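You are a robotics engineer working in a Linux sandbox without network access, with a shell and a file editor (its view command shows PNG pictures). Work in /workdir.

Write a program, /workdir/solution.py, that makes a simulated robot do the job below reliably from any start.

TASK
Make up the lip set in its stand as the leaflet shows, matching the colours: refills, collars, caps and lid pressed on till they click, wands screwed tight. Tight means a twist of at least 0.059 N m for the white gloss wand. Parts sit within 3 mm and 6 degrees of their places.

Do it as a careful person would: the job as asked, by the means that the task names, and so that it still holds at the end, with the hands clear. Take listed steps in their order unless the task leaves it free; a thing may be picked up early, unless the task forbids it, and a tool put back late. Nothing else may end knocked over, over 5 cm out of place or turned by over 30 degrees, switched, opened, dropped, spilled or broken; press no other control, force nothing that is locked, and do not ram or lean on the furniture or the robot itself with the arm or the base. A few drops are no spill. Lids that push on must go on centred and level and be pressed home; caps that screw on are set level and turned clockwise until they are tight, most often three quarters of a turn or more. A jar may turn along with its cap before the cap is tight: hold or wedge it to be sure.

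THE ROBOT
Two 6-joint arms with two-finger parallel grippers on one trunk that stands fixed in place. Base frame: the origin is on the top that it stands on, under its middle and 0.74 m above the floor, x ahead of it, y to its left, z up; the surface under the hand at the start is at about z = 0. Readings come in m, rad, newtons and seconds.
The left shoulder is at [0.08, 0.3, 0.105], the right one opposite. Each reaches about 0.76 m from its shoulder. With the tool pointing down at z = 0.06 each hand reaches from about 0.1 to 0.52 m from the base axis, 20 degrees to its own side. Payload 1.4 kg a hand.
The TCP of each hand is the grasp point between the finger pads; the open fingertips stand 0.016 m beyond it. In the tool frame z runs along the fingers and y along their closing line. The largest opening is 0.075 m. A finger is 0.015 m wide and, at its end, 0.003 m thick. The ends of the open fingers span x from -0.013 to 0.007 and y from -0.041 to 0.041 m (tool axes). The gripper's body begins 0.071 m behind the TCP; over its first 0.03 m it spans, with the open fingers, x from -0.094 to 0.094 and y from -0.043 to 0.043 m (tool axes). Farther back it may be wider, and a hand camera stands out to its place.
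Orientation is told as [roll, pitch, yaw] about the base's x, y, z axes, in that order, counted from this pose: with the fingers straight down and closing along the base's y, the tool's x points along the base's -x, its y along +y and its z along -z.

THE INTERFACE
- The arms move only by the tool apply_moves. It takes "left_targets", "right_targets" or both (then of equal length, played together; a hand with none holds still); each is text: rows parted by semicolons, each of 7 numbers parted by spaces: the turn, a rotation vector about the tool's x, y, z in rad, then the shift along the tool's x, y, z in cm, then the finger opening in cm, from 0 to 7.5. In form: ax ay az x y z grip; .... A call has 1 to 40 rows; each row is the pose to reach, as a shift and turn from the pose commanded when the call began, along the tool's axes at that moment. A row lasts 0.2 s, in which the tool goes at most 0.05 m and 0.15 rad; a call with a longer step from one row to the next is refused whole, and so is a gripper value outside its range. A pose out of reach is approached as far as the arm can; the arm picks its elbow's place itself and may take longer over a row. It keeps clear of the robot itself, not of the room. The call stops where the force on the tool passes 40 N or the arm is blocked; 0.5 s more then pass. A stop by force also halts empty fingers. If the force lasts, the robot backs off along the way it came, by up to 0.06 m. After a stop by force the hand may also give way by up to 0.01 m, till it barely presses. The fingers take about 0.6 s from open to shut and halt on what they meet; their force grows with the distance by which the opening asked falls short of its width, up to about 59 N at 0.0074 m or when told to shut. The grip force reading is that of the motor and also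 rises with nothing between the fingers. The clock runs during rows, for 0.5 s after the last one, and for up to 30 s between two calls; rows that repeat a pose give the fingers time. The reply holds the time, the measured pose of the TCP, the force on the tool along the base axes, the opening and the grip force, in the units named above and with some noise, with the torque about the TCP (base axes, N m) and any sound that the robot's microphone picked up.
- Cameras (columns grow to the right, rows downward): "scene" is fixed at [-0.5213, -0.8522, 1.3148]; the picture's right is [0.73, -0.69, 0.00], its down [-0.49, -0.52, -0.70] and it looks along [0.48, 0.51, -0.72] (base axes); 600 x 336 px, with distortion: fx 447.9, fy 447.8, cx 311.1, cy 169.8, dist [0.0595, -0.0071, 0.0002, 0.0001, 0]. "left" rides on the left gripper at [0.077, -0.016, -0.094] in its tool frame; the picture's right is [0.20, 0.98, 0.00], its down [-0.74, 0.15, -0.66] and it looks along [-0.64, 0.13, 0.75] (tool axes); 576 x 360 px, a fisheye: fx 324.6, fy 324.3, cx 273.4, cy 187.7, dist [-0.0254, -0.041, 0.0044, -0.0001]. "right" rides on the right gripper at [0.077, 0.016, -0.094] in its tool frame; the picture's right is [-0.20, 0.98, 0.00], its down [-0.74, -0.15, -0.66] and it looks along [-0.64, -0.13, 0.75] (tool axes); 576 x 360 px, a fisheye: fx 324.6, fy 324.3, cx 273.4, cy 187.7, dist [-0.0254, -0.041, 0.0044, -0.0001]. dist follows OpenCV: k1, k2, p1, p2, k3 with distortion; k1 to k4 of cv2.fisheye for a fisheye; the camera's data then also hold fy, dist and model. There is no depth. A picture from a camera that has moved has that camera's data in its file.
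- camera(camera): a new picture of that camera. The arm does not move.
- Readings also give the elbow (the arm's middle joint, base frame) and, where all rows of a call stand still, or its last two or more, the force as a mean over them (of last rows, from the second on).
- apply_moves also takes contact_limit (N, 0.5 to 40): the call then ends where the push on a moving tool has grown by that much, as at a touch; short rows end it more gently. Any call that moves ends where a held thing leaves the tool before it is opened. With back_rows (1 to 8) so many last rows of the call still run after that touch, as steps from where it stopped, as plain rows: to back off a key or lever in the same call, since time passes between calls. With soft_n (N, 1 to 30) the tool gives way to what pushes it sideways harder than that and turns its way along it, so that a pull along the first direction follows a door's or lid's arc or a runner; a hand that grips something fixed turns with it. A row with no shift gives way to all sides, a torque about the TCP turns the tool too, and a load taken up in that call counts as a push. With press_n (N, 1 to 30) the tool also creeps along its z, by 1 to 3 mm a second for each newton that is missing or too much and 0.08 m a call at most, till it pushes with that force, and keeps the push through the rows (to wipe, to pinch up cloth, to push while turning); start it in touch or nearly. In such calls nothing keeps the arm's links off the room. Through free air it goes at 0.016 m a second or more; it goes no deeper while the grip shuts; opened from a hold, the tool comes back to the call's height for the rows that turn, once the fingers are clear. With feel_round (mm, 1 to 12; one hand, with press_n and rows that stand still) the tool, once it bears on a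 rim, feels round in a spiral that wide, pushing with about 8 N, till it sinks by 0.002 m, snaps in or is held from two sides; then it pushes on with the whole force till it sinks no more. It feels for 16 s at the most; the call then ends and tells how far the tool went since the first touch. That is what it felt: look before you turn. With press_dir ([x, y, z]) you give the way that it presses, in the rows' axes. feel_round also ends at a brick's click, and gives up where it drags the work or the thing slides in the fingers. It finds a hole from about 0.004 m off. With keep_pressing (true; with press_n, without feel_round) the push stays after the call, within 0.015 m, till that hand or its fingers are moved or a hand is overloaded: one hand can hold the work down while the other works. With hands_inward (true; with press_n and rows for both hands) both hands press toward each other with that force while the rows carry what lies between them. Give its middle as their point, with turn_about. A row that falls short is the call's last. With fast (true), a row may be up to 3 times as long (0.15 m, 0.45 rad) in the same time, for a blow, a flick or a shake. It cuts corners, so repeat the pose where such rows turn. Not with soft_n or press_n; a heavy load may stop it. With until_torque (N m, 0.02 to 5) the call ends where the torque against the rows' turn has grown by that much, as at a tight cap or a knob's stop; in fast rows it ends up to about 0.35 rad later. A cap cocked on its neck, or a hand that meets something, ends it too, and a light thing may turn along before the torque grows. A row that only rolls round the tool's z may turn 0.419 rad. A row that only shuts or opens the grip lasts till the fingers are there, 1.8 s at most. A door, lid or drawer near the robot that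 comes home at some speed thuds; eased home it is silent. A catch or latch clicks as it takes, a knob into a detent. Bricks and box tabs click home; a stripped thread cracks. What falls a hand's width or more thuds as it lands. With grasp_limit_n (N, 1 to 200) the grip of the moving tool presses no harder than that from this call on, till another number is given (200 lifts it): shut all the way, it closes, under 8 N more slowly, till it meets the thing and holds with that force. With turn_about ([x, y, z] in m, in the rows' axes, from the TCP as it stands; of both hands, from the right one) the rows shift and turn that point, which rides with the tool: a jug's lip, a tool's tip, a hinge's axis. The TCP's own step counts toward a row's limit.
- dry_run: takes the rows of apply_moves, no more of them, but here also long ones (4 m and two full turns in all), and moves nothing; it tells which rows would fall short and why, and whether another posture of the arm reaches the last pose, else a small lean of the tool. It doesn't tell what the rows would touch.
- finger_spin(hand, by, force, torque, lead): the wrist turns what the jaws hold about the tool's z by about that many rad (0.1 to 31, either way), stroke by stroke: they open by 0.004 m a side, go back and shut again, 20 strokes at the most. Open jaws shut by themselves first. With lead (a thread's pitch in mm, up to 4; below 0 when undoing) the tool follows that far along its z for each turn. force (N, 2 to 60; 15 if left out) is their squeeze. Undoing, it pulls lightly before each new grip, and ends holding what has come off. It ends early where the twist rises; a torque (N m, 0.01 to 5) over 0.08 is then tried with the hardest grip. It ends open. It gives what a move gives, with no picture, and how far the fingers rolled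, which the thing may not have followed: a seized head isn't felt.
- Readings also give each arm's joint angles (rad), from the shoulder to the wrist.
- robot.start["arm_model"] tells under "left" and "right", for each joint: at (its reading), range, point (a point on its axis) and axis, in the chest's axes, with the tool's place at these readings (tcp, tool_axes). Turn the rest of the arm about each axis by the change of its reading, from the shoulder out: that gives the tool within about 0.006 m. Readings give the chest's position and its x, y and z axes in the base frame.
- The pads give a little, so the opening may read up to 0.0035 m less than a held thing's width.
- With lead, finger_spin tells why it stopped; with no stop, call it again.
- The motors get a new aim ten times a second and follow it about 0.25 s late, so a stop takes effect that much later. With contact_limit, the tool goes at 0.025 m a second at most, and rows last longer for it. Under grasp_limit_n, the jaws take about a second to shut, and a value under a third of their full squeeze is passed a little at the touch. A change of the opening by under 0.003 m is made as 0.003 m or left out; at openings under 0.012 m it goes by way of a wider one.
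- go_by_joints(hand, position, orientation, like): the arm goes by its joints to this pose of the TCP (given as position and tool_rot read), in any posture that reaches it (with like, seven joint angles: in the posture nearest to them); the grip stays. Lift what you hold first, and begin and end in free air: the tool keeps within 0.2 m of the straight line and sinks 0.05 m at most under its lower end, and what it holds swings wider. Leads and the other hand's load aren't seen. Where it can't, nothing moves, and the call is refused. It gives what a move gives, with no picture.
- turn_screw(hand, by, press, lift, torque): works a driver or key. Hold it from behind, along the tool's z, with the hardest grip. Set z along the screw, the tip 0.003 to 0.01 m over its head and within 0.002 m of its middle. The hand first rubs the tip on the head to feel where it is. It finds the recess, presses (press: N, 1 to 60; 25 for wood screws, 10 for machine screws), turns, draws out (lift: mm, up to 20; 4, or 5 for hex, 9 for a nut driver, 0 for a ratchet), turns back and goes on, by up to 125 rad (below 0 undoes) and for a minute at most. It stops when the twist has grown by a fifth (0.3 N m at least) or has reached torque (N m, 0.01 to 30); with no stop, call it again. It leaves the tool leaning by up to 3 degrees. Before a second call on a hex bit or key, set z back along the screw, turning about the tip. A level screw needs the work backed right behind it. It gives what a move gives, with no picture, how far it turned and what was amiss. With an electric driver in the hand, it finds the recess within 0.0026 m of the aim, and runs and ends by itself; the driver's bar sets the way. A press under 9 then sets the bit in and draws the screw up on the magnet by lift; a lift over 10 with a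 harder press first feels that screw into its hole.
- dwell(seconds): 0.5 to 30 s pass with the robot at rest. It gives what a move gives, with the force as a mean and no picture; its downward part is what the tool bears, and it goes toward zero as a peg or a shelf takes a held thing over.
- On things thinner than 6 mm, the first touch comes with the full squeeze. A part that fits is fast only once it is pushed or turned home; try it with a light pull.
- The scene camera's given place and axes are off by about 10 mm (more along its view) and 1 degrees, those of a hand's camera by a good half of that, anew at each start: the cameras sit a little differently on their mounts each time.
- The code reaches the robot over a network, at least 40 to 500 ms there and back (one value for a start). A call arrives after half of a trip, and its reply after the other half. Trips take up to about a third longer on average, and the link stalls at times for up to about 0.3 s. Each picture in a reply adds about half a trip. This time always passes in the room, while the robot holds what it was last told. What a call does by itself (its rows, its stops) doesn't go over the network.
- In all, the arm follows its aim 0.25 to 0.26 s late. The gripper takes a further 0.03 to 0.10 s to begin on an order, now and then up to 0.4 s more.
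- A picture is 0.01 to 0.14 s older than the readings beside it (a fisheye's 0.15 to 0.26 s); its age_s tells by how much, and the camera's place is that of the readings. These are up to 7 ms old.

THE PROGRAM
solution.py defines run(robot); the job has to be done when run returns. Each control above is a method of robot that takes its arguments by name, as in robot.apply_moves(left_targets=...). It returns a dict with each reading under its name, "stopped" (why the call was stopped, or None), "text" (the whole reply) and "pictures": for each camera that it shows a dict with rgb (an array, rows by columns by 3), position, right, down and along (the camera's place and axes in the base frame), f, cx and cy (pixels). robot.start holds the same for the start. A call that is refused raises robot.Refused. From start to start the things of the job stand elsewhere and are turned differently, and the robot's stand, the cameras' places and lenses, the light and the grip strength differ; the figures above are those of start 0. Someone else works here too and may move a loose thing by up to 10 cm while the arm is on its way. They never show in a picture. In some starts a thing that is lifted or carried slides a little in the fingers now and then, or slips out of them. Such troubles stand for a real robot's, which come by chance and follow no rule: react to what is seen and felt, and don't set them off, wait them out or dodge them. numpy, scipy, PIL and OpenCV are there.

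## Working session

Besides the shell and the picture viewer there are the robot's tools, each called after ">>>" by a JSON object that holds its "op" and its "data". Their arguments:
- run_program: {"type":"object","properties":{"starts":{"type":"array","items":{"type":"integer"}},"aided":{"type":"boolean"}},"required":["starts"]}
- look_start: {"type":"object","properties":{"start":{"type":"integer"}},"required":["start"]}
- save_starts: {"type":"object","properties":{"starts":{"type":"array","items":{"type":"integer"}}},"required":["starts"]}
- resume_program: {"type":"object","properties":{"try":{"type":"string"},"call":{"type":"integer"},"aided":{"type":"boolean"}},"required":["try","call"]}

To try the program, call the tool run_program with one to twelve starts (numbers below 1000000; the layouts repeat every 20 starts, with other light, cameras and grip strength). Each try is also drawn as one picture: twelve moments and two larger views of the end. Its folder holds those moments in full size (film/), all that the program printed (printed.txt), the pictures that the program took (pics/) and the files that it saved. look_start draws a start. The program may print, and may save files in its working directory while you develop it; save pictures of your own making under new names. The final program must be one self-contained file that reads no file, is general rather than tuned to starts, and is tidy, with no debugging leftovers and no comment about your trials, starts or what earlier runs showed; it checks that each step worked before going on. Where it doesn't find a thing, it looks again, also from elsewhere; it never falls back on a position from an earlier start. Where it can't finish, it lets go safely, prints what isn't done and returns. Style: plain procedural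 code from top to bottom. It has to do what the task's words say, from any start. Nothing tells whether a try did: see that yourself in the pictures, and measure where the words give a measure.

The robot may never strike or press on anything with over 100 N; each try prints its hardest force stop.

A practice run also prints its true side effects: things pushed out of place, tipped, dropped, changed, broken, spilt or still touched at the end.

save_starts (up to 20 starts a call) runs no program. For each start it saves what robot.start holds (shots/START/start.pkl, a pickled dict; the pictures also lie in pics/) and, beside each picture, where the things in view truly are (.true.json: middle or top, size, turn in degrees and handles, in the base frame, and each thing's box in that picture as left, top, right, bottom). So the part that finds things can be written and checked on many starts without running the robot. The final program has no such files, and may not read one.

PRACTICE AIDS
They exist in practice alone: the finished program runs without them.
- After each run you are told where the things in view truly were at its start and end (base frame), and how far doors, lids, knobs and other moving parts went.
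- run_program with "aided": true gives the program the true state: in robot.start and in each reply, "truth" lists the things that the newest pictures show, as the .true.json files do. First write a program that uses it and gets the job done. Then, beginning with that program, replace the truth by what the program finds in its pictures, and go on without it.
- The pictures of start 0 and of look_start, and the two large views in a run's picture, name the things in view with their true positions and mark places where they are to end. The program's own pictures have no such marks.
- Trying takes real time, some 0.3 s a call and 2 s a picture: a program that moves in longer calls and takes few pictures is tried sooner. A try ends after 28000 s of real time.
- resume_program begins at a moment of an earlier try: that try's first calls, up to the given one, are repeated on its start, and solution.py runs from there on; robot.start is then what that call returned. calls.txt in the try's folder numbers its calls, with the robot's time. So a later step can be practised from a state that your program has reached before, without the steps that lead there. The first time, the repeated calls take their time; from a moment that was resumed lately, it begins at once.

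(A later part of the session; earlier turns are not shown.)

>>> {"op": "run_program", "data": {"starts": [90,98,95,135,100,102,103,104,105,106,107,108], "aided": true}}

```text
start 90: the program ran to its end; ended at 1811 s after 916 calls; force stops 0; side effects: none; picture: runs/039_start90/film.png
truly, at the start (base frame, m): stone lip set stand middle [0.247, 0.023, 0.015], turned -173.0 degrees; red lipstick case middle [0.208, 0.173, 0.026], turned 89.0 degrees; pink lipstick case middle [0.209, 0.297, 0.026], turned 89.0 degrees; purple lipstick case middle [0.209, 0.235, 0.026], turned 89.0 degrees; orange gloss tube middle [0.286, -0.25, 0.044], turned 84.0 degrees; brown gloss tube middle [0.279, -0.312, 0.044], turned 84.0 degrees; teal gloss tube middle [0.292, -0.189, 0.044], turned 84.0 degrees; green balm pot middle [0.235, 0.354, 0.02], turned 89.0 degrees; red lipstick refill middle [0.279, 0.234, 0.029], turned 89.0 degrees; gold lipstick cap middle [0.349, 0.296, 0.032], turned 89.0 degrees; pink lipstick refill middle [0.278, 0.172, 0.029], turned 89.0 degrees; gold lipstick cap middle [0.349, 0.234, 0.032], turned 89.0 degrees; purple lipstick refill middle [0.279, 0.296, 0.029], turned 89.0 degrees; gold lipstick cap middle [0.348, 0.172, 0.032], turned 89.0 degrees; white gloss wand middle [0.364, -0.196, 0.05], turned 84.0 degrees; gold gloss collar middle [0.216, -0.243, 0.01], turned 84.0 degrees
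truly, at the end (base frame, m): stone lip set stand middle [0.247, 0.023, 0.015], turned -173.0 degrees; red lipstick case middle [0.325, 0.061, 0.035], turned 7.0 degrees; pink lipstick case middle [0.274, 0.055, 0.035], turned -173.0 degrees; purple lipstick case middle [0.222, 0.048, 0.035], turned 97.0 degrees; orange gloss tube middle [0.332, 0.006, 0.045], turned 95.0 degrees; brown gloss tube middle [0.28, -0.001, 0.045], turned 95.0 degrees; teal gloss tube middle [0.229, -0.007, 0.045], turned -175.0 degrees; green balm pot middle [0.168, 0.013, 0.035], turned 7.0 degrees; gold lipstick cap middle [0.325, 0.061, 0.071], turned 49.0 degrees; gold lipstick cap middle [0.274, 0.055, 0.071], turned 53.0 degrees; gold lipstick cap middle [0.222, 0.048, 0.071], turned 56.0 degrees; white gloss wand middle [0.332, 0.006, 0.069], turned 111.0 degrees; white gloss wand middle [0.28, -0.001, 0.069], turned 129.0 degrees; gold gloss collar middle [0.229, -0.007, 0.069], turned -179.0 degrees; white gloss wand middle [0.229, -0.007, 0.069], turned 144.0 degrees; gold balm lid middle [0.168, 0.013, 0.049], turned 30.0 degrees
The lip set is made up.

start 98: the program ran to its end; ended at 1542 s after 958 calls; force stops 0; side effects: none; picture: runs/039_start98/film.png
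truly, at the start (base frame, m): stone lip set stand middle [0.313, -0.007, 0.015], turned 76.0 degrees; red lipstick case middle [0.321, 0.173, 0.026], turned 93.0 degrees; pink lipstick case middle [0.316, 0.297, 0.026], turned 93.0 degrees; purple lipstick case middle [0.319, 0.235, 0.026], turned 93.0 degrees; orange gloss tube middle [0.38, -0.251, 0.044], turned 88.0 degrees; brown gloss tube middle [0.378, -0.313, 0.044], turned 88.0 degrees; teal gloss tube middle [0.383, -0.189, 0.044], turned 88.0 degrees; green balm pot middle [0.338, 0.355, 0.02], turned 93.0 degrees; red lipstick refill middle [0.388, 0.238, 0.029], turned 93.0 degrees; gold lipstick cap middle [0.456, 0.303, 0.032], turned 93.0 degrees; pink lipstick refill middle [0.391, 0.176, 0.029], turned 93.0 degrees; gold lipstick cap middle [0.458, 0.241, 0.032], turned 93.0 degrees; purple lipstick refill middle [0.386, 0.3, 0.029], turned 93.0 degrees; gold lipstick cap middle [0.461, 0.179, 0.032], turned 93.0 degrees; gold gloss collar middle [0.313, -0.187, 0.01], turned 88.0 degrees; white gloss wand middle [0.455, -0.192, 0.05], turned 88.0 degrees
truly, at the end (base frame, m): stone lip set stand middle [0.313, -0.007, 0.015], turned 76.0 degrees; purple lipstick case middle [0.346, 0.007, 0.035], turned -14.0 degrees; orange gloss tube middle [0.266, -0.08, 0.045], turned 163.0 degrees; brown gloss tube middle [0.279, -0.029, 0.045], turned 164.0 degrees; teal gloss tube middle [0.291, 0.021, 0.045], turned 163.0 degrees; green balm pot middle [0.333, 0.07, 0.035], turned 76.0 degrees; gold lipstick cap middle [0.346, 0.007, 0.071], turned 63.0 degrees; gold gloss collar middle [0.266, -0.08, 0.069], turned 107.0 degrees; white gloss wand middle [0.266, -0.08, 0.069], turned 118.0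 degrees; gold gloss collar middle [0.279, -0.029, 0.069], turned 125.0 degrees; white gloss wand middle [0.279, -0.029, 0.069], turned 130.0 degrees; gold gloss collar middle [0.291, 0.021, 0.069], turned 143.0 degrees; white gloss wand middle [0.291, 0.021, 0.069], turned 143.0 degrees; gold balm lid middle [0.333, 0.07, 0.049], turned 22.0 degrees; lilac t-shirt middle [0.388, 0.591, 0.04], its own corners (two of the hem, then the upper outer ends) [[0.393, 0.672, 0.007], [0.411, 0.596, 0.006], [0.29, 0.575, 0.006], [0.461, 0.652, 0.008]], the middle of its top edge [0.335, 0.499, 0.007], 17% lying open; white laundry basket middle [0.378, 0.6, 0.05], turned 180.0 degrees
The lip set is made up.

start 95: the program ran to its end; ended at 1927 s after 1078 calls; force stops 0; side effects: none; picture: runs/039_start95/film.png
truly, at the start (base frame, m): stone lip set stand middle [0.436, -0.042, 0.015], turned -102.0 degrees; red lipstick case middle [0.309, 0.15, 0.026], turned 88.0 degrees; pink lipstick case middle [0.313, 0.274, 0.026], turned 88.0 degrees; purple lipstick case middle [0.311, 0.212, 0.026], turned 88.0 degrees; orange gloss tube middle [0.397, -0.305, 0.044], turned 93.0 degrees; brown gloss tube middle [0.4, -0.367, 0.044], turned 93.0 degrees; teal gloss tube middle [0.394, -0.243, 0.044], turned 93.0 degrees; green balm pot middle [0.34, 0.33, 0.02], turned 88.0 degrees; red lipstick refill middle [0.381, 0.209, 0.029], turned 88.0 degrees; gold lipstick cap middle [0.453, 0.269, 0.032], turned 88.0 degrees; pink lipstick refill middle [0.379, 0.147, 0.029], turned 88.0 degrees; gold lipstick cap middle [0.451, 0.207, 0.032], turned 88.0 degrees; purple lipstick refill middle [0.383, 0.271, 0.029], turned 88.0 degrees; gold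 lipstick cap middle [0.449, 0.145, 0.032], turned 88.0 degrees; gold gloss collar middle [0.324, -0.246, 0.01], turned 93.0 degrees; white gloss wand middle [0.466, -0.239, 0.05], turned 93.0 degrees
truly, at the end (base frame, m): stone lip set stand middle [0.436, -0.042, 0.015], turned -102.0 degrees; red lipstick case middle [0.426, 0.044, 0.035], turned 78.0 degrees; pink lipstick case middle [0.415, -0.007, 0.035], turned -12.0 degrees; purple lipstick case middle [0.405, -0.058, 0.035], turned 78.0 degrees; orange gloss tube middle [0.48, 0.033, 0.045], turned -105.0 degrees; brown gloss tube middle [0.469, -0.018, 0.045], turned 165.0 degrees; teal gloss tube middle [0.459, -0.069, 0.045], turned 75.0 degrees; green balm pot middle [0.42, -0.12, 0.035], turned -12.0 degrees; gold lipstick cap middle [0.426, 0.044, 0.071], turned 61.0 degrees; gold lipstick cap middle [0.415, -0.007, 0.071], turned 60.0 degrees; gold lipstick cap middle [0.405, -0.058, 0.071], turned 64.0 degrees; gold gloss collar middle [0.48, 0.033, 0.069], turned 115.0 degrees; white gloss wand middle [0.48, 0.033, 0.069], turned 120.0 degrees; gold gloss collar middle [0.469, -0.018, 0.069], turned 129.0 degrees; white gloss wand middle [0.469, -0.018, 0.069], turned 126.0 degrees; gold gloss collar middle [0.459, -0.069, 0.069], turned 135.0 degrees
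The lip set is made up.

start 135: the program ran to its end; ended at 2103 s after 1288 calls; force stops 0; side effects: none; picture: runs/039_start135/film.png
truly, at the start (base frame, m): stone lip set stand middle [0.436, -0.042, 0.015], turned -102.0 degrees; red lipstick case middle [0.309, 0.15, 0.026], turned 88.0 degrees; pink lipstick case middle [0.313, 0.274, 0.026], turned 88.0 degrees; purple lipstick case middle [0.311, 0.212, 0.026], turned 88.0 degrees; orange gloss tube middle [0.397, -0.305, 0.044], turned 93.0 degrees; brown gloss tube middle [0.4, -0.367, 0.044], turned 93.0 degrees; teal gloss tube middle [0.394, -0.243, 0.044], turned 93.0 degrees; green balm pot middle [0.34, 0.33, 0.02], turned 88.0 degrees; red lipstick refill middle [0.381, 0.209, 0.029], turned 88.0 degrees; gold lipstick cap middle [0.453, 0.269, 0.032], turned 88.0 degrees; pink lipstick refill middle [0.379, 0.147, 0.029], turned 88.0 degrees; gold lipstick cap middle [0.451, 0.207, 0.032], turned 88.0 degrees; purple lipstick refill middle [0.383, 0.271, 0.029], turned 88.0 degrees; gold lipstick cap middle [0.449, 0.145, 0.032], turned 88.0 degrees; gold gloss collar middle [0.324, -0.246, 0.01], turned 93.0 degrees; white gloss wand middle [0.466, -0.239, 0.05], turned 93.0 degrees
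truly, at the end (base frame, m): stone lip set stand middle [0.436, -0.042, 0.015], turned -102.0 degrees; red lipstick case middle [0.426, 0.044, 0.035], turned 78.0 degrees; pink lipstick case middle [0.415, -0.007, 0.035], turned 78.0 degrees; purple lipstick case middle [0.404, -0.058, 0.035], turned 78.0 degrees; orange gloss tube middle [0.48, 0.033, 0.045], turned -105.0 degrees; brown gloss tube middle [0.469, -0.018, 0.045], turned 165.0 degrees; teal gloss tube middle [0.459, -0.069, 0.045], turned 75.0 degrees; green balm pot middle [0.42, -0.12, 0.035], turned -12.0 degrees; gold lipstick cap middle [0.426, 0.044, 0.071], turned 56.0 degrees; gold lipstick cap middle [0.415, -0.007, 0.071], turned 60.0 degrees; gold lipstick cap middle [0.404, -0.058, 0.071], turned 63.0 degrees; gold gloss collar middle [0.48, 0.033, 0.069], turned 117.0 degrees; white gloss wand middle [0.48, 0.033, 0.069], turned 119.0 degrees; gold gloss collar middle [0.469, -0.018, 0.069], turned 130.0 degrees; white gloss wand middle [0.469, -0.018, 0.069], turned 126.0 degrees; white gloss wand middle [0.459, -0.069, 0.069], turned 128.0 degrees
wand at the orange pocket: the white wand is stuck on its way
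wand at the orange pocket: the white wand is stuck on its way
wand at the orange pocket: the white wand is stuck on its way
wand at the brown pocket: the white wand is stuck on its way
wand at the brown pocket: the white wand is stuck on its way
The lip set is made up.

start 100: the program ran to its end; ended at 1718 s after 1001 calls; force stops 0; side effects: none; picture: runs/039_start100/film.png
truly, at the start (base frame, m): stone lip set stand middle [0.313, -0.052, 0.015], turned -30.0 degrees; red lipstick case middle [0.275, 0.141, 0.026], turned 92.0 degrees; pink lipstick case middle [0.271, 0.265, 0.026], turned 92.0 degrees; purple lipstick case middle [0.273, 0.203, 0.026], turned 92.0 degrees; orange gloss tube middle [0.334, -0.303, 0.044], turned 95.0 degrees; brown gloss tube middle [0.339, -0.365, 0.044], turned 95.0 degrees; teal gloss tube middle [0.328, -0.241, 0.044], turned 95.0 degrees; green balm pot middle [0.294, 0.322, 0.02], turned 92.0 degrees; red lipstick refill middle [0.343, 0.205, 0.029], turned 92.0 degrees; gold lipstick cap middle [0.411, 0.269, 0.032], turned 92.0 degrees; pink lipstick refill middle [0.345, 0.143, 0.029], turned 92.0 degrees; gold lipstick cap middle [0.413, 0.207, 0.032], turned 92.0 degrees; purple lipstick refill middle [0.341, 0.267, 0.029], turned 92.0 degrees; gold lipstick cap middle [0.415, 0.145, 0.032], turned 92.0 degrees; gold gloss collar middle [0.259, -0.247, 0.01], turned 95.0 degrees; white gloss wand middle [0.4, -0.235, 0.05], turned 95.0 degrees
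truly, at the end (base frame, m): stone lip set stand middle [0.313, -0.052, 0.015], turned -30.0 degrees; red lipstick case middle [0.229, -0.035, 0.035], turned 60.0 degrees; pink lipstick case middle [0.273, -0.062, 0.035], turned 60.0 degrees; purple lipstick case middle [0.318, -0.088, 0.035], turned 60.0 degrees; orange gloss tube middle [0.256, 0.013, 0.045], turned 148.0 degrees; brown gloss tube middle [0.301, -0.013, 0.045], turned 147.0 degrees; teal gloss tube middle [0.346, -0.039, 0.045], turned 147.0 degrees; green balm pot middle [0.383, -0.092, 0.035], turned -120.0 degrees; gold lipstick cap middle [0.229, -0.035, 0.071], turned 35.0 degrees; gold lipstick cap middle [0.273, -0.062, 0.071], turned 47.0 degrees; gold lipstick cap middle [0.318, -0.088, 0.071], turned 59.0 degrees; white gloss wand middle [0.256, 0.013, 0.069], turned 140.0 degrees; gold gloss collar middle [0.301, -0.013, 0.069], turned 146.0 degrees; white gloss wand middle [0.301, -0.013, 0.069], turned 143.0 degrees; gold gloss collar middle [0.346, -0.039, 0.069], turned 154.0 degrees; white gloss wand middle [0.346, -0.039, 0.069], turned 145.0 degrees
The lip set is made up.

start 102: the program ran to its end; ended at 1591 s after 977 calls; force stops 0; side effects: none; picture: runs/039_start102/film.png
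truly, at the start (base frame, m): stone lip set stand middle [0.358, -0.017, 0.015], turned -9.0 degrees; red lipstick case middle [0.316, 0.196, 0.026], turned 92.0 degrees; pink lipstick case middle [0.312, 0.32, 0.026], turned 92.0 degrees; purple lipstick case middle [0.314, 0.258, 0.026], turned 92.0 degrees; orange gloss tube middle [0.394, -0.246, 0.044], turned 87.0 degrees; brown gloss tube middle [0.391, -0.307, 0.044], turned 87.0 degrees; teal gloss tube middle [0.397, -0.184, 0.044], turned 87.0 degrees; green balm pot middle [0.335, 0.377, 0.02], turned 92.0 degrees; red lipstick refill middle [0.384, 0.26, 0.029], turned 92.0 degrees; gold lipstick cap middle [0.452, 0.324, 0.032], turned 92.0 degrees; pink lipstick refill middle [0.386, 0.198, 0.029], turned 92.0 degrees; gold lipstick cap middle [0.454, 0.262, 0.032], turned 92.0 degrees; purple lipstick refill middle [0.382, 0.322, 0.029], turned 92.0 degrees; gold lipstick cap middle [0.456, 0.2, 0.032], turned 92.0 degrees; gold gloss collar middle [0.327, -0.18, 0.01], turned 87.0 degrees; white gloss wand middle [0.469, -0.187, 0.05], turned 87.0 degrees
truly, at the end (base frame, m): stone lip set stand middle [0.358, -0.017, 0.015], turned -9.0 degrees; red lipstick case middle [0.273, -0.032, 0.035], turned -9.0 degrees; pink lipstick case middle [0.325, -0.041, 0.035], turned -9.0 degrees; purple lipstick case middle [0.376, -0.049, 0.035], turned 81.0 degrees; orange gloss tube middle [0.282, 0.024, 0.045], turned 168.0 degrees; brown gloss tube middle [0.333, 0.015, 0.045], turned 169.0 degrees; teal gloss tube middle [0.384, 0.007, 0.045], turned 168.0 degrees; green balm pot middle [0.438, -0.03, 0.035], turned -99.0 degrees; gold lipstick cap middle [0.273, -0.032, 0.071], turned 30.0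 degrees; gold lipstick cap middle [0.325, -0.041, 0.071], turned 45.0 degrees; gold lipstick cap middle [0.376, -0.049, 0.071], turned 58.0 degrees; white gloss wand middle [0.282, 0.024, 0.069], turned 125.0 degrees; gold gloss collar middle [0.333, 0.015, 0.069], turned 122.0 degrees; white gloss wand middle [0.333, 0.015, 0.069], turned 128.0 degrees; gold gloss collar middle [0.384, 0.007, 0.069], turned 128.0 degrees; white gloss wand middle [0.384, 0.007, 0.069], turned 129.0 degrees
The lip set is made up.

start 103: the program ran to its end; ended at 1664 s after 985 calls; force stops 0; side effects: none; picture: runs/039_start103/film.png
truly, at the start (base frame, m): stone lip set stand middle [0.309, 0.024, 0.015], turned -10.0 degrees; red lipstick case middle [0.264, 0.196, 0.026], turned 93.0 degrees; pink lipstick case middle [0.258, 0.32, 0.026], turned 93.0 degrees; purple lipstick case middle [0.261, 0.258, 0.026], turned 93.0 degrees; orange gloss tube middle [0.338, -0.267, 0.044], turned 83.0 degrees; brown gloss tube middle [0.33, -0.329, 0.044], turned 83.0 degrees; teal gloss tube middle [0.346, -0.206, 0.044], turned 83.0 degrees; green balm pot middle [0.281, 0.378, 0.02], turned 93.0 degrees; red lipstick refill middle [0.331, 0.261, 0.029], turned 93.0 degrees; gold lipstick cap middle [0.398, 0.326, 0.032], turned 93.0 degrees; pink lipstick refill middle [0.334, 0.199, 0.029], turned 93.0 degrees; gold lipstick cap middle [0.401, 0.264, 0.032], turned 93.0 degrees; purple lipstick refill middle [0.328, 0.323, 0.029], turned 93.0 degrees; gold lipstick cap middle [0.404, 0.202, 0.032], turned 93.0 degrees; gold gloss collar middle [0.277, -0.197, 0.01], turned 83.0 degrees; white gloss wand middle [0.417, -0.215, 0.05], turned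 83.0 degrees
truly, at the end (base frame, m): stone lip set stand middle [0.308, 0.024, 0.015], turned -10.0 degrees; pink lipstick case middle [0.274, 0.001, 0.035], turned -10.0 degrees; purple lipstick case middle [0.325, -0.008, 0.035], turned -10.0 degrees; orange gloss tube middle [0.233, 0.066, 0.045], turned 167.0 degrees; brown gloss tube middle [0.284, 0.057, 0.045], turned 167.0 degrees; teal gloss tube middle [0.335, 0.047, 0.045], turned 167.0 degrees; green balm pot middle [0.388, 0.009, 0.035], turned 80.0 degrees; gold lipstick cap middle [0.223, 0.011, 0.071], turned 29.0 degrees; gold lipstick cap middle [0.274, 0.001, 0.071], turned 45.0 degrees; gold lipstick cap middle [0.325, -0.008, 0.071], turned 60.0 degrees; white gloss wand middle [0.233, 0.066, 0.069], turned 132.0 degrees; gold gloss collar middle [0.284, 0.057, 0.069], turned 128.0 degrees; white gloss wand middle [0.284, 0.057, 0.069], turned 135.0 degrees; gold gloss collar middle [0.335, 0.047, 0.069], turned 157.0 degrees; white gloss wand middle [0.335, 0.047, 0.069], turned 138.0 degrees; gold balm lid middle [0.388, 0.009, 0.049], turned 57.0 degrees
The lip set is made up.

start 104: the program ran to its end; ended at 2120 s after 1054 calls; force stops 0; side effects: none; picture: runs/039_start104/film.png
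truly, at the start (base frame, m): stone lip set stand middle [0.329, -0.142, 0.015], turned -94.0 degrees; red lipstick case middle [0.31, 0.05, 0.026], turned 86.0 degrees; pink lipstick case middle [0.318, 0.173, 0.026], turned 86.0 degrees; purple lipstick case middle [0.314, 0.112, 0.026], turned 86.0 degrees; orange gloss tube middle [0.38, -0.404, 0.044], turned 91.0 degrees; brown gloss tube middle [0.381, -0.466, 0.044], turned 91.0 degrees; teal gloss tube middle [0.379, -0.342, 0.044], turned 91.0 degrees; green balm pot middle [0.346, 0.229, 0.02], turned 86.0 degrees; red lipstick refill middle [0.384, 0.107, 0.029], turned 86.0 degrees; gold lipstick cap middle [0.458, 0.165, 0.032], turned 86.0 degrees; pink lipstick refill middle [0.38, 0.045, 0.029], turned 86.0 degrees; gold lipstick cap middle [0.454, 0.103, 0.032], turned 86.0 degrees; purple lipstick refill middle [0.388, 0.169, 0.029], turned 86.0 degrees; gold lipstick cap middle [0.45, 0.041, 0.032], turned 86.0 degrees; gold gloss collar middle [0.309, -0.343, 0.01], turned 91.0 degrees; white gloss wand middle [0.451, -0.341, 0.05], turned 91.0 degrees
truly, at the end (base frame, m): stone lip set stand middle [0.329, -0.142, 0.015], turned -94.0 degrees; red lipstick case middle [0.308, -0.059, 0.035], turned 86.0 degrees; pink lipstick case middle [0.304, -0.111, 0.035], turned -4.0 degrees; purple lipstick case middle [0.3, -0.162, 0.035], turned 86.0 degrees; orange gloss tube middle [0.363, -0.063, 0.045], turned 83.0 degrees; brown gloss tube middle [0.359, -0.114, 0.045], turned 84.0 degrees; teal gloss tube middle [0.355, -0.166, 0.045], turned 83.0 degrees; green balm pot middle [0.324, -0.222, 0.035], turned -4.0 degrees; gold lipstick cap middle [0.308, -0.059, 0.071], turned 48.0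 degrees; gold lipstick cap middle [0.304, -0.111, 0.071], turned 54.0 degrees; gold lipstick cap middle [0.3, -0.162, 0.071], turned 75.0 degrees; white gloss wand middle [0.363, -0.063, 0.069], turned 132.0 degrees; white gloss wand middle [0.359, -0.114, 0.069], turned 135.0 degrees; gold gloss collar middle [0.355, -0.166, 0.069], turned 145.0 degrees; white gloss wand middle [0.355, -0.166, 0.069], turned 134.0 degrees; gold balm lid middle [0.324, -0.222, 0.049], turned 2.0 degrees
The lip set is made up.

start 105: the program ran to its end; ended at 1835 s after 990 calls; force stops 0; side effects: none; picture: runs/039_start105/film.png
truly, at the start (base frame, m): stone lip set stand middle [0.35, -0.134, 0.015], turned 163.0 degrees; red lipstick case middle [0.322, 0.029, 0.026], turned 90.0 degrees; pink lipstick case middle [0.323, 0.153, 0.026], turned 90.0 degrees; purple lipstick case middle [0.322, 0.091, 0.026], turned 90.0 degrees; orange gloss tube middle [0.385, -0.399, 0.044], turned 95.0 degrees; brown gloss tube middle [0.39, -0.461, 0.044], turned 95.0 degrees; teal gloss tube middle [0.38, -0.337, 0.044], turned 95.0 degrees; green balm pot middle [0.348, 0.21, 0.02], turned 90.0 degrees; red lipstick refill middle [0.392, 0.09, 0.029], turned 90.0 degrees; gold lipstick cap middle [0.463, 0.152, 0.032], turned 90.0 degrees; pink lipstick refill middle [0.392, 0.028, 0.029], turned 90.0 degrees; gold lipstick cap middle [0.462, 0.09, 0.032], turned 90.0 degrees; purple lipstick refill middle [0.393, 0.152, 0.029], turned 90.0 degrees; gold lipstick cap middle [0.462, 0.028, 0.032], turned 90.0 degrees; gold gloss collar middle [0.31, -0.343, 0.01], turned 95.0 degrees; white gloss wand middle [0.452, -0.331, 0.05], turned 95.0 degrees
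truly, at the end (base frame, m): stone lip set stand middle [0.35, -0.134, 0.015], turned 163.0 degrees; red lipstick case middle [0.438, -0.13, 0.035], turned 73.0 degrees; pink lipstick case middle [0.388, -0.116, 0.035], turned -17.0 degrees; purple lipstick case middle [0.338, -0.101, 0.035], turned 73.0 degrees; orange gloss tube middle [0.421, -0.184, 0.045], turned 71.0 degrees; brown gloss tube middle [0.371, -0.169, 0.045], turned 72.0 degrees; teal gloss tube middle [0.321, -0.154, 0.045], turned 161.0 degrees; green balm pot middle [0.274, -0.112, 0.035], turned 73.0 degrees; gold lipstick cap middle [0.438, -0.13, 0.071], turned -3.0 degrees; gold lipstick cap middle [0.388, -0.116, 0.071], turned 65.0 degrees; gold lipstick cap middle [0.338, -0.101, 0.071], turned 86.0 degrees; gold gloss collar middle [0.421, -0.184, 0.069], turned 119.0 degrees; white gloss wand middle [0.421, -0.184, 0.069], turned 115.0 degrees; gold gloss collar middle [0.371, -0.169, 0.069], turned 138.0 degrees; white gloss wand middle [0.371, -0.169, 0.069], turned 126.0 degrees; gold gloss collar middle [0.321, -0.154, 0.069], turned 152.0 degrees
The lip set is made up.

start 106: the program ran to its end; ended at 1918 s after 1098 calls; force stops 0; side effects: none; picture: runs/039_start106/film.png
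truly, at the start (base frame, m): stone lip set stand middle [0.374, -0.141, 0.015], turned -3.0 degrees; red lipstick case middle [0.326, 0.086, 0.026], turned 92.0 degrees; pink lipstick case middle [0.322, 0.21, 0.026], turned 92.0 degrees; purple lipstick case middle [0.324, 0.148, 0.026], turned 92.0 degrees; orange gloss tube middle [0.384, -0.365, 0.044], turned 87.0 degrees; brown gloss tube middle [0.381, -0.427, 0.044], turned 87.0 degrees; teal gloss tube middle [0.387, -0.303, 0.044], turned 87.0 degrees; green balm pot middle [0.345, 0.268, 0.02], turned 92.0 degrees; red lipstick refill middle [0.394, 0.151, 0.029], turned 92.0 degrees; gold lipstick cap middle [0.462, 0.215, 0.032], turned 92.0 degrees; pink lipstick refill middle [0.396, 0.089, 0.029], turned 92.0 degrees; gold lipstick cap middle [0.464, 0.153, 0.032], turned 92.0 degrees; purple lipstick refill middle [0.392, 0.213, 0.029], turned 92.0 degrees; gold lipstick cap middle [0.466, 0.091, 0.032], turned 92.0 degrees; gold gloss collar middle [0.317, -0.299, 0.01], turned 87.0 degrees; white gloss wand middle [0.459, -0.307, 0.05], turned 87.0 degrees
truly, at the end (base frame, m): stone lip set stand middle [0.374, -0.141, 0.015], turned -3.0 degrees; red lipstick case middle [0.291, -0.164, 0.035], turned -3.0 degrees; pink lipstick case middle [0.343, -0.166, 0.035], turned -93.0 degrees; purple lipstick case middle [0.395, -0.169, 0.035], turned -3.0 degrees; orange gloss tube middle [0.294, -0.108, 0.045], turned 84.0 degrees; brown gloss tube middle [0.346, -0.111, 0.045], turned 84.0 degrees; teal gloss tube middle [0.398, -0.114, 0.045], turned 84.0 degrees; green balm pot middle [0.454, -0.145, 0.035], turned -93.0 degrees; gold lipstick cap middle [0.291, -0.164, 0.071], turned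 40.0 degrees; gold lipstick cap middle [0.343, -0.166, 0.071], turned -1.0 degrees; gold lipstick cap middle [0.395, -0.169, 0.071], turned 90.0 degrees; white gloss wand middle [0.294, -0.108, 0.069], turned 124.0 degrees; white gloss wand middle [0.346, -0.111, 0.069], turned 128.0 degrees; white gloss wand middle [0.398, -0.114, 0.069], turned 130.0 degrees; gold balm lid middle [0.454, -0.145, 0.049], turned -39.0 degrees; lilac t-shirt middle [0.388, 0.491, 0.04], its own corners (two of the hem, then the upper outer ends) [[0.393, 0.572, 0.007], [0.411, 0.496, 0.006], [0.29, 0.475, 0.006], [0.461, 0.552, 0.008]], the middle of its top edge [0.335, 0.399, 0.007], 17% lying open
The lip set is made up.

start 107: the program ran to its end; ended at 1719 s after 1084 calls; force stops 0; side effects: none; picture: runs/039_start107/film.png
truly, at the start (base frame, m): stone lip set stand middle [0.371, -0.156, 0.015], turned 158.0 degrees; red lipstick case middle [0.326, 0.022, 0.026], turned 94.0 degrees; pink lipstick case middle [0.316, 0.145, 0.026], turned 94.0 degrees; purple lipstick case middle [0.321, 0.083, 0.026], turned 94.0 degrees; orange gloss tube middle [0.39, -0.425, 0.044], turned 83.0 degrees; brown gloss tube middle [0.383, -0.487, 0.044], turned 83.0 degrees; teal gloss tube middle [0.397, -0.364, 0.044], turned 83.0 degrees; green balm pot middle [0.337, 0.204, 0.02], turned 94.0 degrees; red lipstick refill middle [0.391, 0.089, 0.029], turned 94.0 degrees; gold lipstick cap middle [0.456, 0.156, 0.032], turned 94.0 degrees; pink lipstick refill middle [0.396, 0.027, 0.029], turned 94.0 degrees; gold lipstick cap middle [0.461, 0.094, 0.032], turned 94.0 degrees; purple lipstick refill middle [0.386, 0.151, 0.029], turned 94.0 degrees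; gold lipstick cap middle [0.466, 0.032, 0.032], turned 94.0 degrees; gold gloss collar middle [0.328, -0.356, 0.01], turned 83.0 degrees; white gloss wand middle [0.469, -0.372, 0.05], turned 83.0 degrees
truly, at the end (base frame, m): stone lip set stand middle [0.371, -0.156, 0.015], turned 158.0 degrees; red lipstick case middle [0.458, -0.16, 0.035], turned -22.0 degrees; pink lipstick case middle [0.41, -0.141, 0.035], turned -22.0 degrees; purple lipstick case middle [0.362, -0.121, 0.035], turned -22.0 degrees; orange gloss tube middle [0.436, -0.213, 0.045], turned 65.0 degrees; brown gloss tube middle [0.388, -0.193, 0.045], turned 66.0 degrees; teal gloss tube middle [0.34, -0.173, 0.045], turned 155.0 degrees; green balm pot middle [0.297, -0.126, 0.035], turned 68.0 degrees; gold lipstick cap middle [0.458, -0.16, 0.071], turned -2.0 degrees; gold lipstick cap middle [0.41, -0.141, 0.071], turned 54.0 degrees; gold lipstick cap middle [0.362, -0.121, 0.071], turned 85.0 degrees; gold gloss collar middle [0.436, -0.213, 0.069], turned 109.0 degrees; white gloss wand middle [0.436, -0.213, 0.069], turned 103.0 degrees; gold gloss collar middle [0.388, -0.193, 0.069], turned 123.0 degrees; white gloss wand middle [0.388, -0.193, 0.069], turned 117.0 degrees; gold gloss collar middle [0.34, -0.173, 0.069], turned 141.0 degrees
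case at the pink pocket: the green pot is not where it was
case at the pink pocket: the green pot is not where it was
The lip set is made up.

start 108: the program ran to its end; ended at 1586 s after 1004 calls; force stops 0; side effects: none; picture: runs/039_start108/film.png
truly, at the start (base frame, m): stone lip set stand middle [0.29, -0.14, 0.015], turned 178.0 degrees; red lipstick case middle [0.221, 0.076, 0.026], turned 88.0 degrees; pink lipstick case middle [0.225, 0.2, 0.026], turned 88.0 degrees; purple lipstick case middle [0.223, 0.138, 0.026], turned 88.0 degrees; orange gloss tube middle [0.297, -0.37, 0.044], turned 90.0 degrees; brown gloss tube middle [0.297, -0.432, 0.044], turned 90.0 degrees; teal gloss tube middle [0.297, -0.308, 0.044], turned 90.0 degrees; green balm pot middle [0.252, 0.256, 0.02], turned 88.0 degrees; red lipstick refill middle [0.293, 0.136, 0.029], turned 88.0 degrees; gold lipstick cap middle [0.365, 0.195, 0.032], turned 88.0 degrees; pink lipstick refill middle [0.291, 0.074, 0.029], turned 88.0 degrees; gold lipstick cap middle [0.363, 0.133, 0.032], turned 88.0 degrees; purple lipstick refill middle [0.295, 0.198, 0.029], turned 88.0 degrees; gold lipstick cap middle [0.361, 0.071, 0.032], turned 88.0 degrees; gold gloss collar middle [0.227, -0.308, 0.01], turned 90.0 degrees; white gloss wand middle [0.369, -0.309, 0.05], turned 90.0 degrees
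truly, at the end (base frame, m): stone lip set stand middle [0.29, -0.14, 0.015], turned 178.0 degrees; red lipstick case middle [0.374, -0.114, 0.035], turned 88.0 degrees; pink lipstick case middle [0.322, -0.112, 0.035], turned -2.0 degrees; purple lipstick case middle [0.27, -0.111, 0.035], turned -2.0 degrees; orange gloss tube middle [0.372, -0.17, 0.045], turned 86.0 degrees; brown gloss tube middle [0.32, -0.168, 0.045], turned 86.0 degrees; teal gloss tube middle [0.268, -0.167, 0.045], turned 86.0 degrees; green balm pot middle [0.21, -0.138, 0.035], turned 89.0 degrees; gold lipstick cap middle [0.374, -0.114, 0.071], turned 54.0 degrees; gold lipstick cap middle [0.322, -0.112, 0.071], turned 69.0 degrees; gold lipstick cap middle [0.27, -0.111, 0.071], turned 79.0 degrees; gold gloss collar middle [0.372, -0.17, 0.069], turned 132.0 degrees; white gloss wand middle [0.372, -0.17, 0.069], turned 111.0 degrees; gold gloss collar middle [0.32, -0.168, 0.069], turned 91.0 degrees; white gloss wand middle [0.32, -0.168, 0.069], turned 126.0 degrees; gold gloss collar middle [0.268, -0.167, 0.069], turned 157.0 degrees
collar at the brown pocket: the gold collar is not where it was
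The lip set is made up.
```

```bash
cd /workdir; ls; wc -l src/*; cat final.sh
```

```text
allstarts.pkl
body.py
calls.py
cols.pkl
crop.py
det1.pkl
det2.pkl
e10.py
e11.py
e12.py
e13.py
e14.py
e15.py
e16.py
e17.py
e18.py
e19.py
e20.py
e21.py
e22.py
e22a.py
e6.py
e7.py
e8.py
e9.py
ed.py
ends.py
exlib.py
final.sh
fingers.pkl
fingers.py
kin.py
lay.py
lint.py
mk.sh
moved.py
o1.txt
o2.txt
off.py
old
partba.py
pics
press.pkl
raw.py
rows.pkl
runs
sheet.py
shots
solution.py
src
standba.pkl
standba.py
start0
svy.pkl
t1.py
t10.py
t11.py
t12.py
t13.py
t14.py
t15.py
t16.py
t17.py
t18.py
t19.out
t19.py
t2.py
t20.py
t21.py
t21a.out
t21b.out
t22.py
t23.py
t24.py
t25.py
t26.py
t27.py
t28.py
t29.py
t3.py
t30.py
t31.py
t32.py
t33.py
t34.py
t35.py
t36.py
t37.py
t38.py
t39.py
t4.py
t40.py
t41.py
t42.py
t43.py
t44.py
t45.py
t46.py
t47.py
t48.py
t49.py
t5.py
t50.py
t51.py
t52.py
t53.py
t54.py
t55.py
t56.py
t6.py
t7.py
t8.py
t9.py
tones.pkl
tones2.pkl
v
vis0.py
w.pkl
w2.pkl
w_new.pkl
w_old.pkl
   320 src/a_base.py
   179 src/b_move.py
   389 src/c_see.py
   155 src/d_plan.py
    87 src/dev.py
   317 src/e_find.py
   471 src/f_work.py
     1 src/layouts.py
  1919 total
#!/bin/bash
cat src/[a-z]_*.py | grep -v '# dev$' > ${1:-solution.py}
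```

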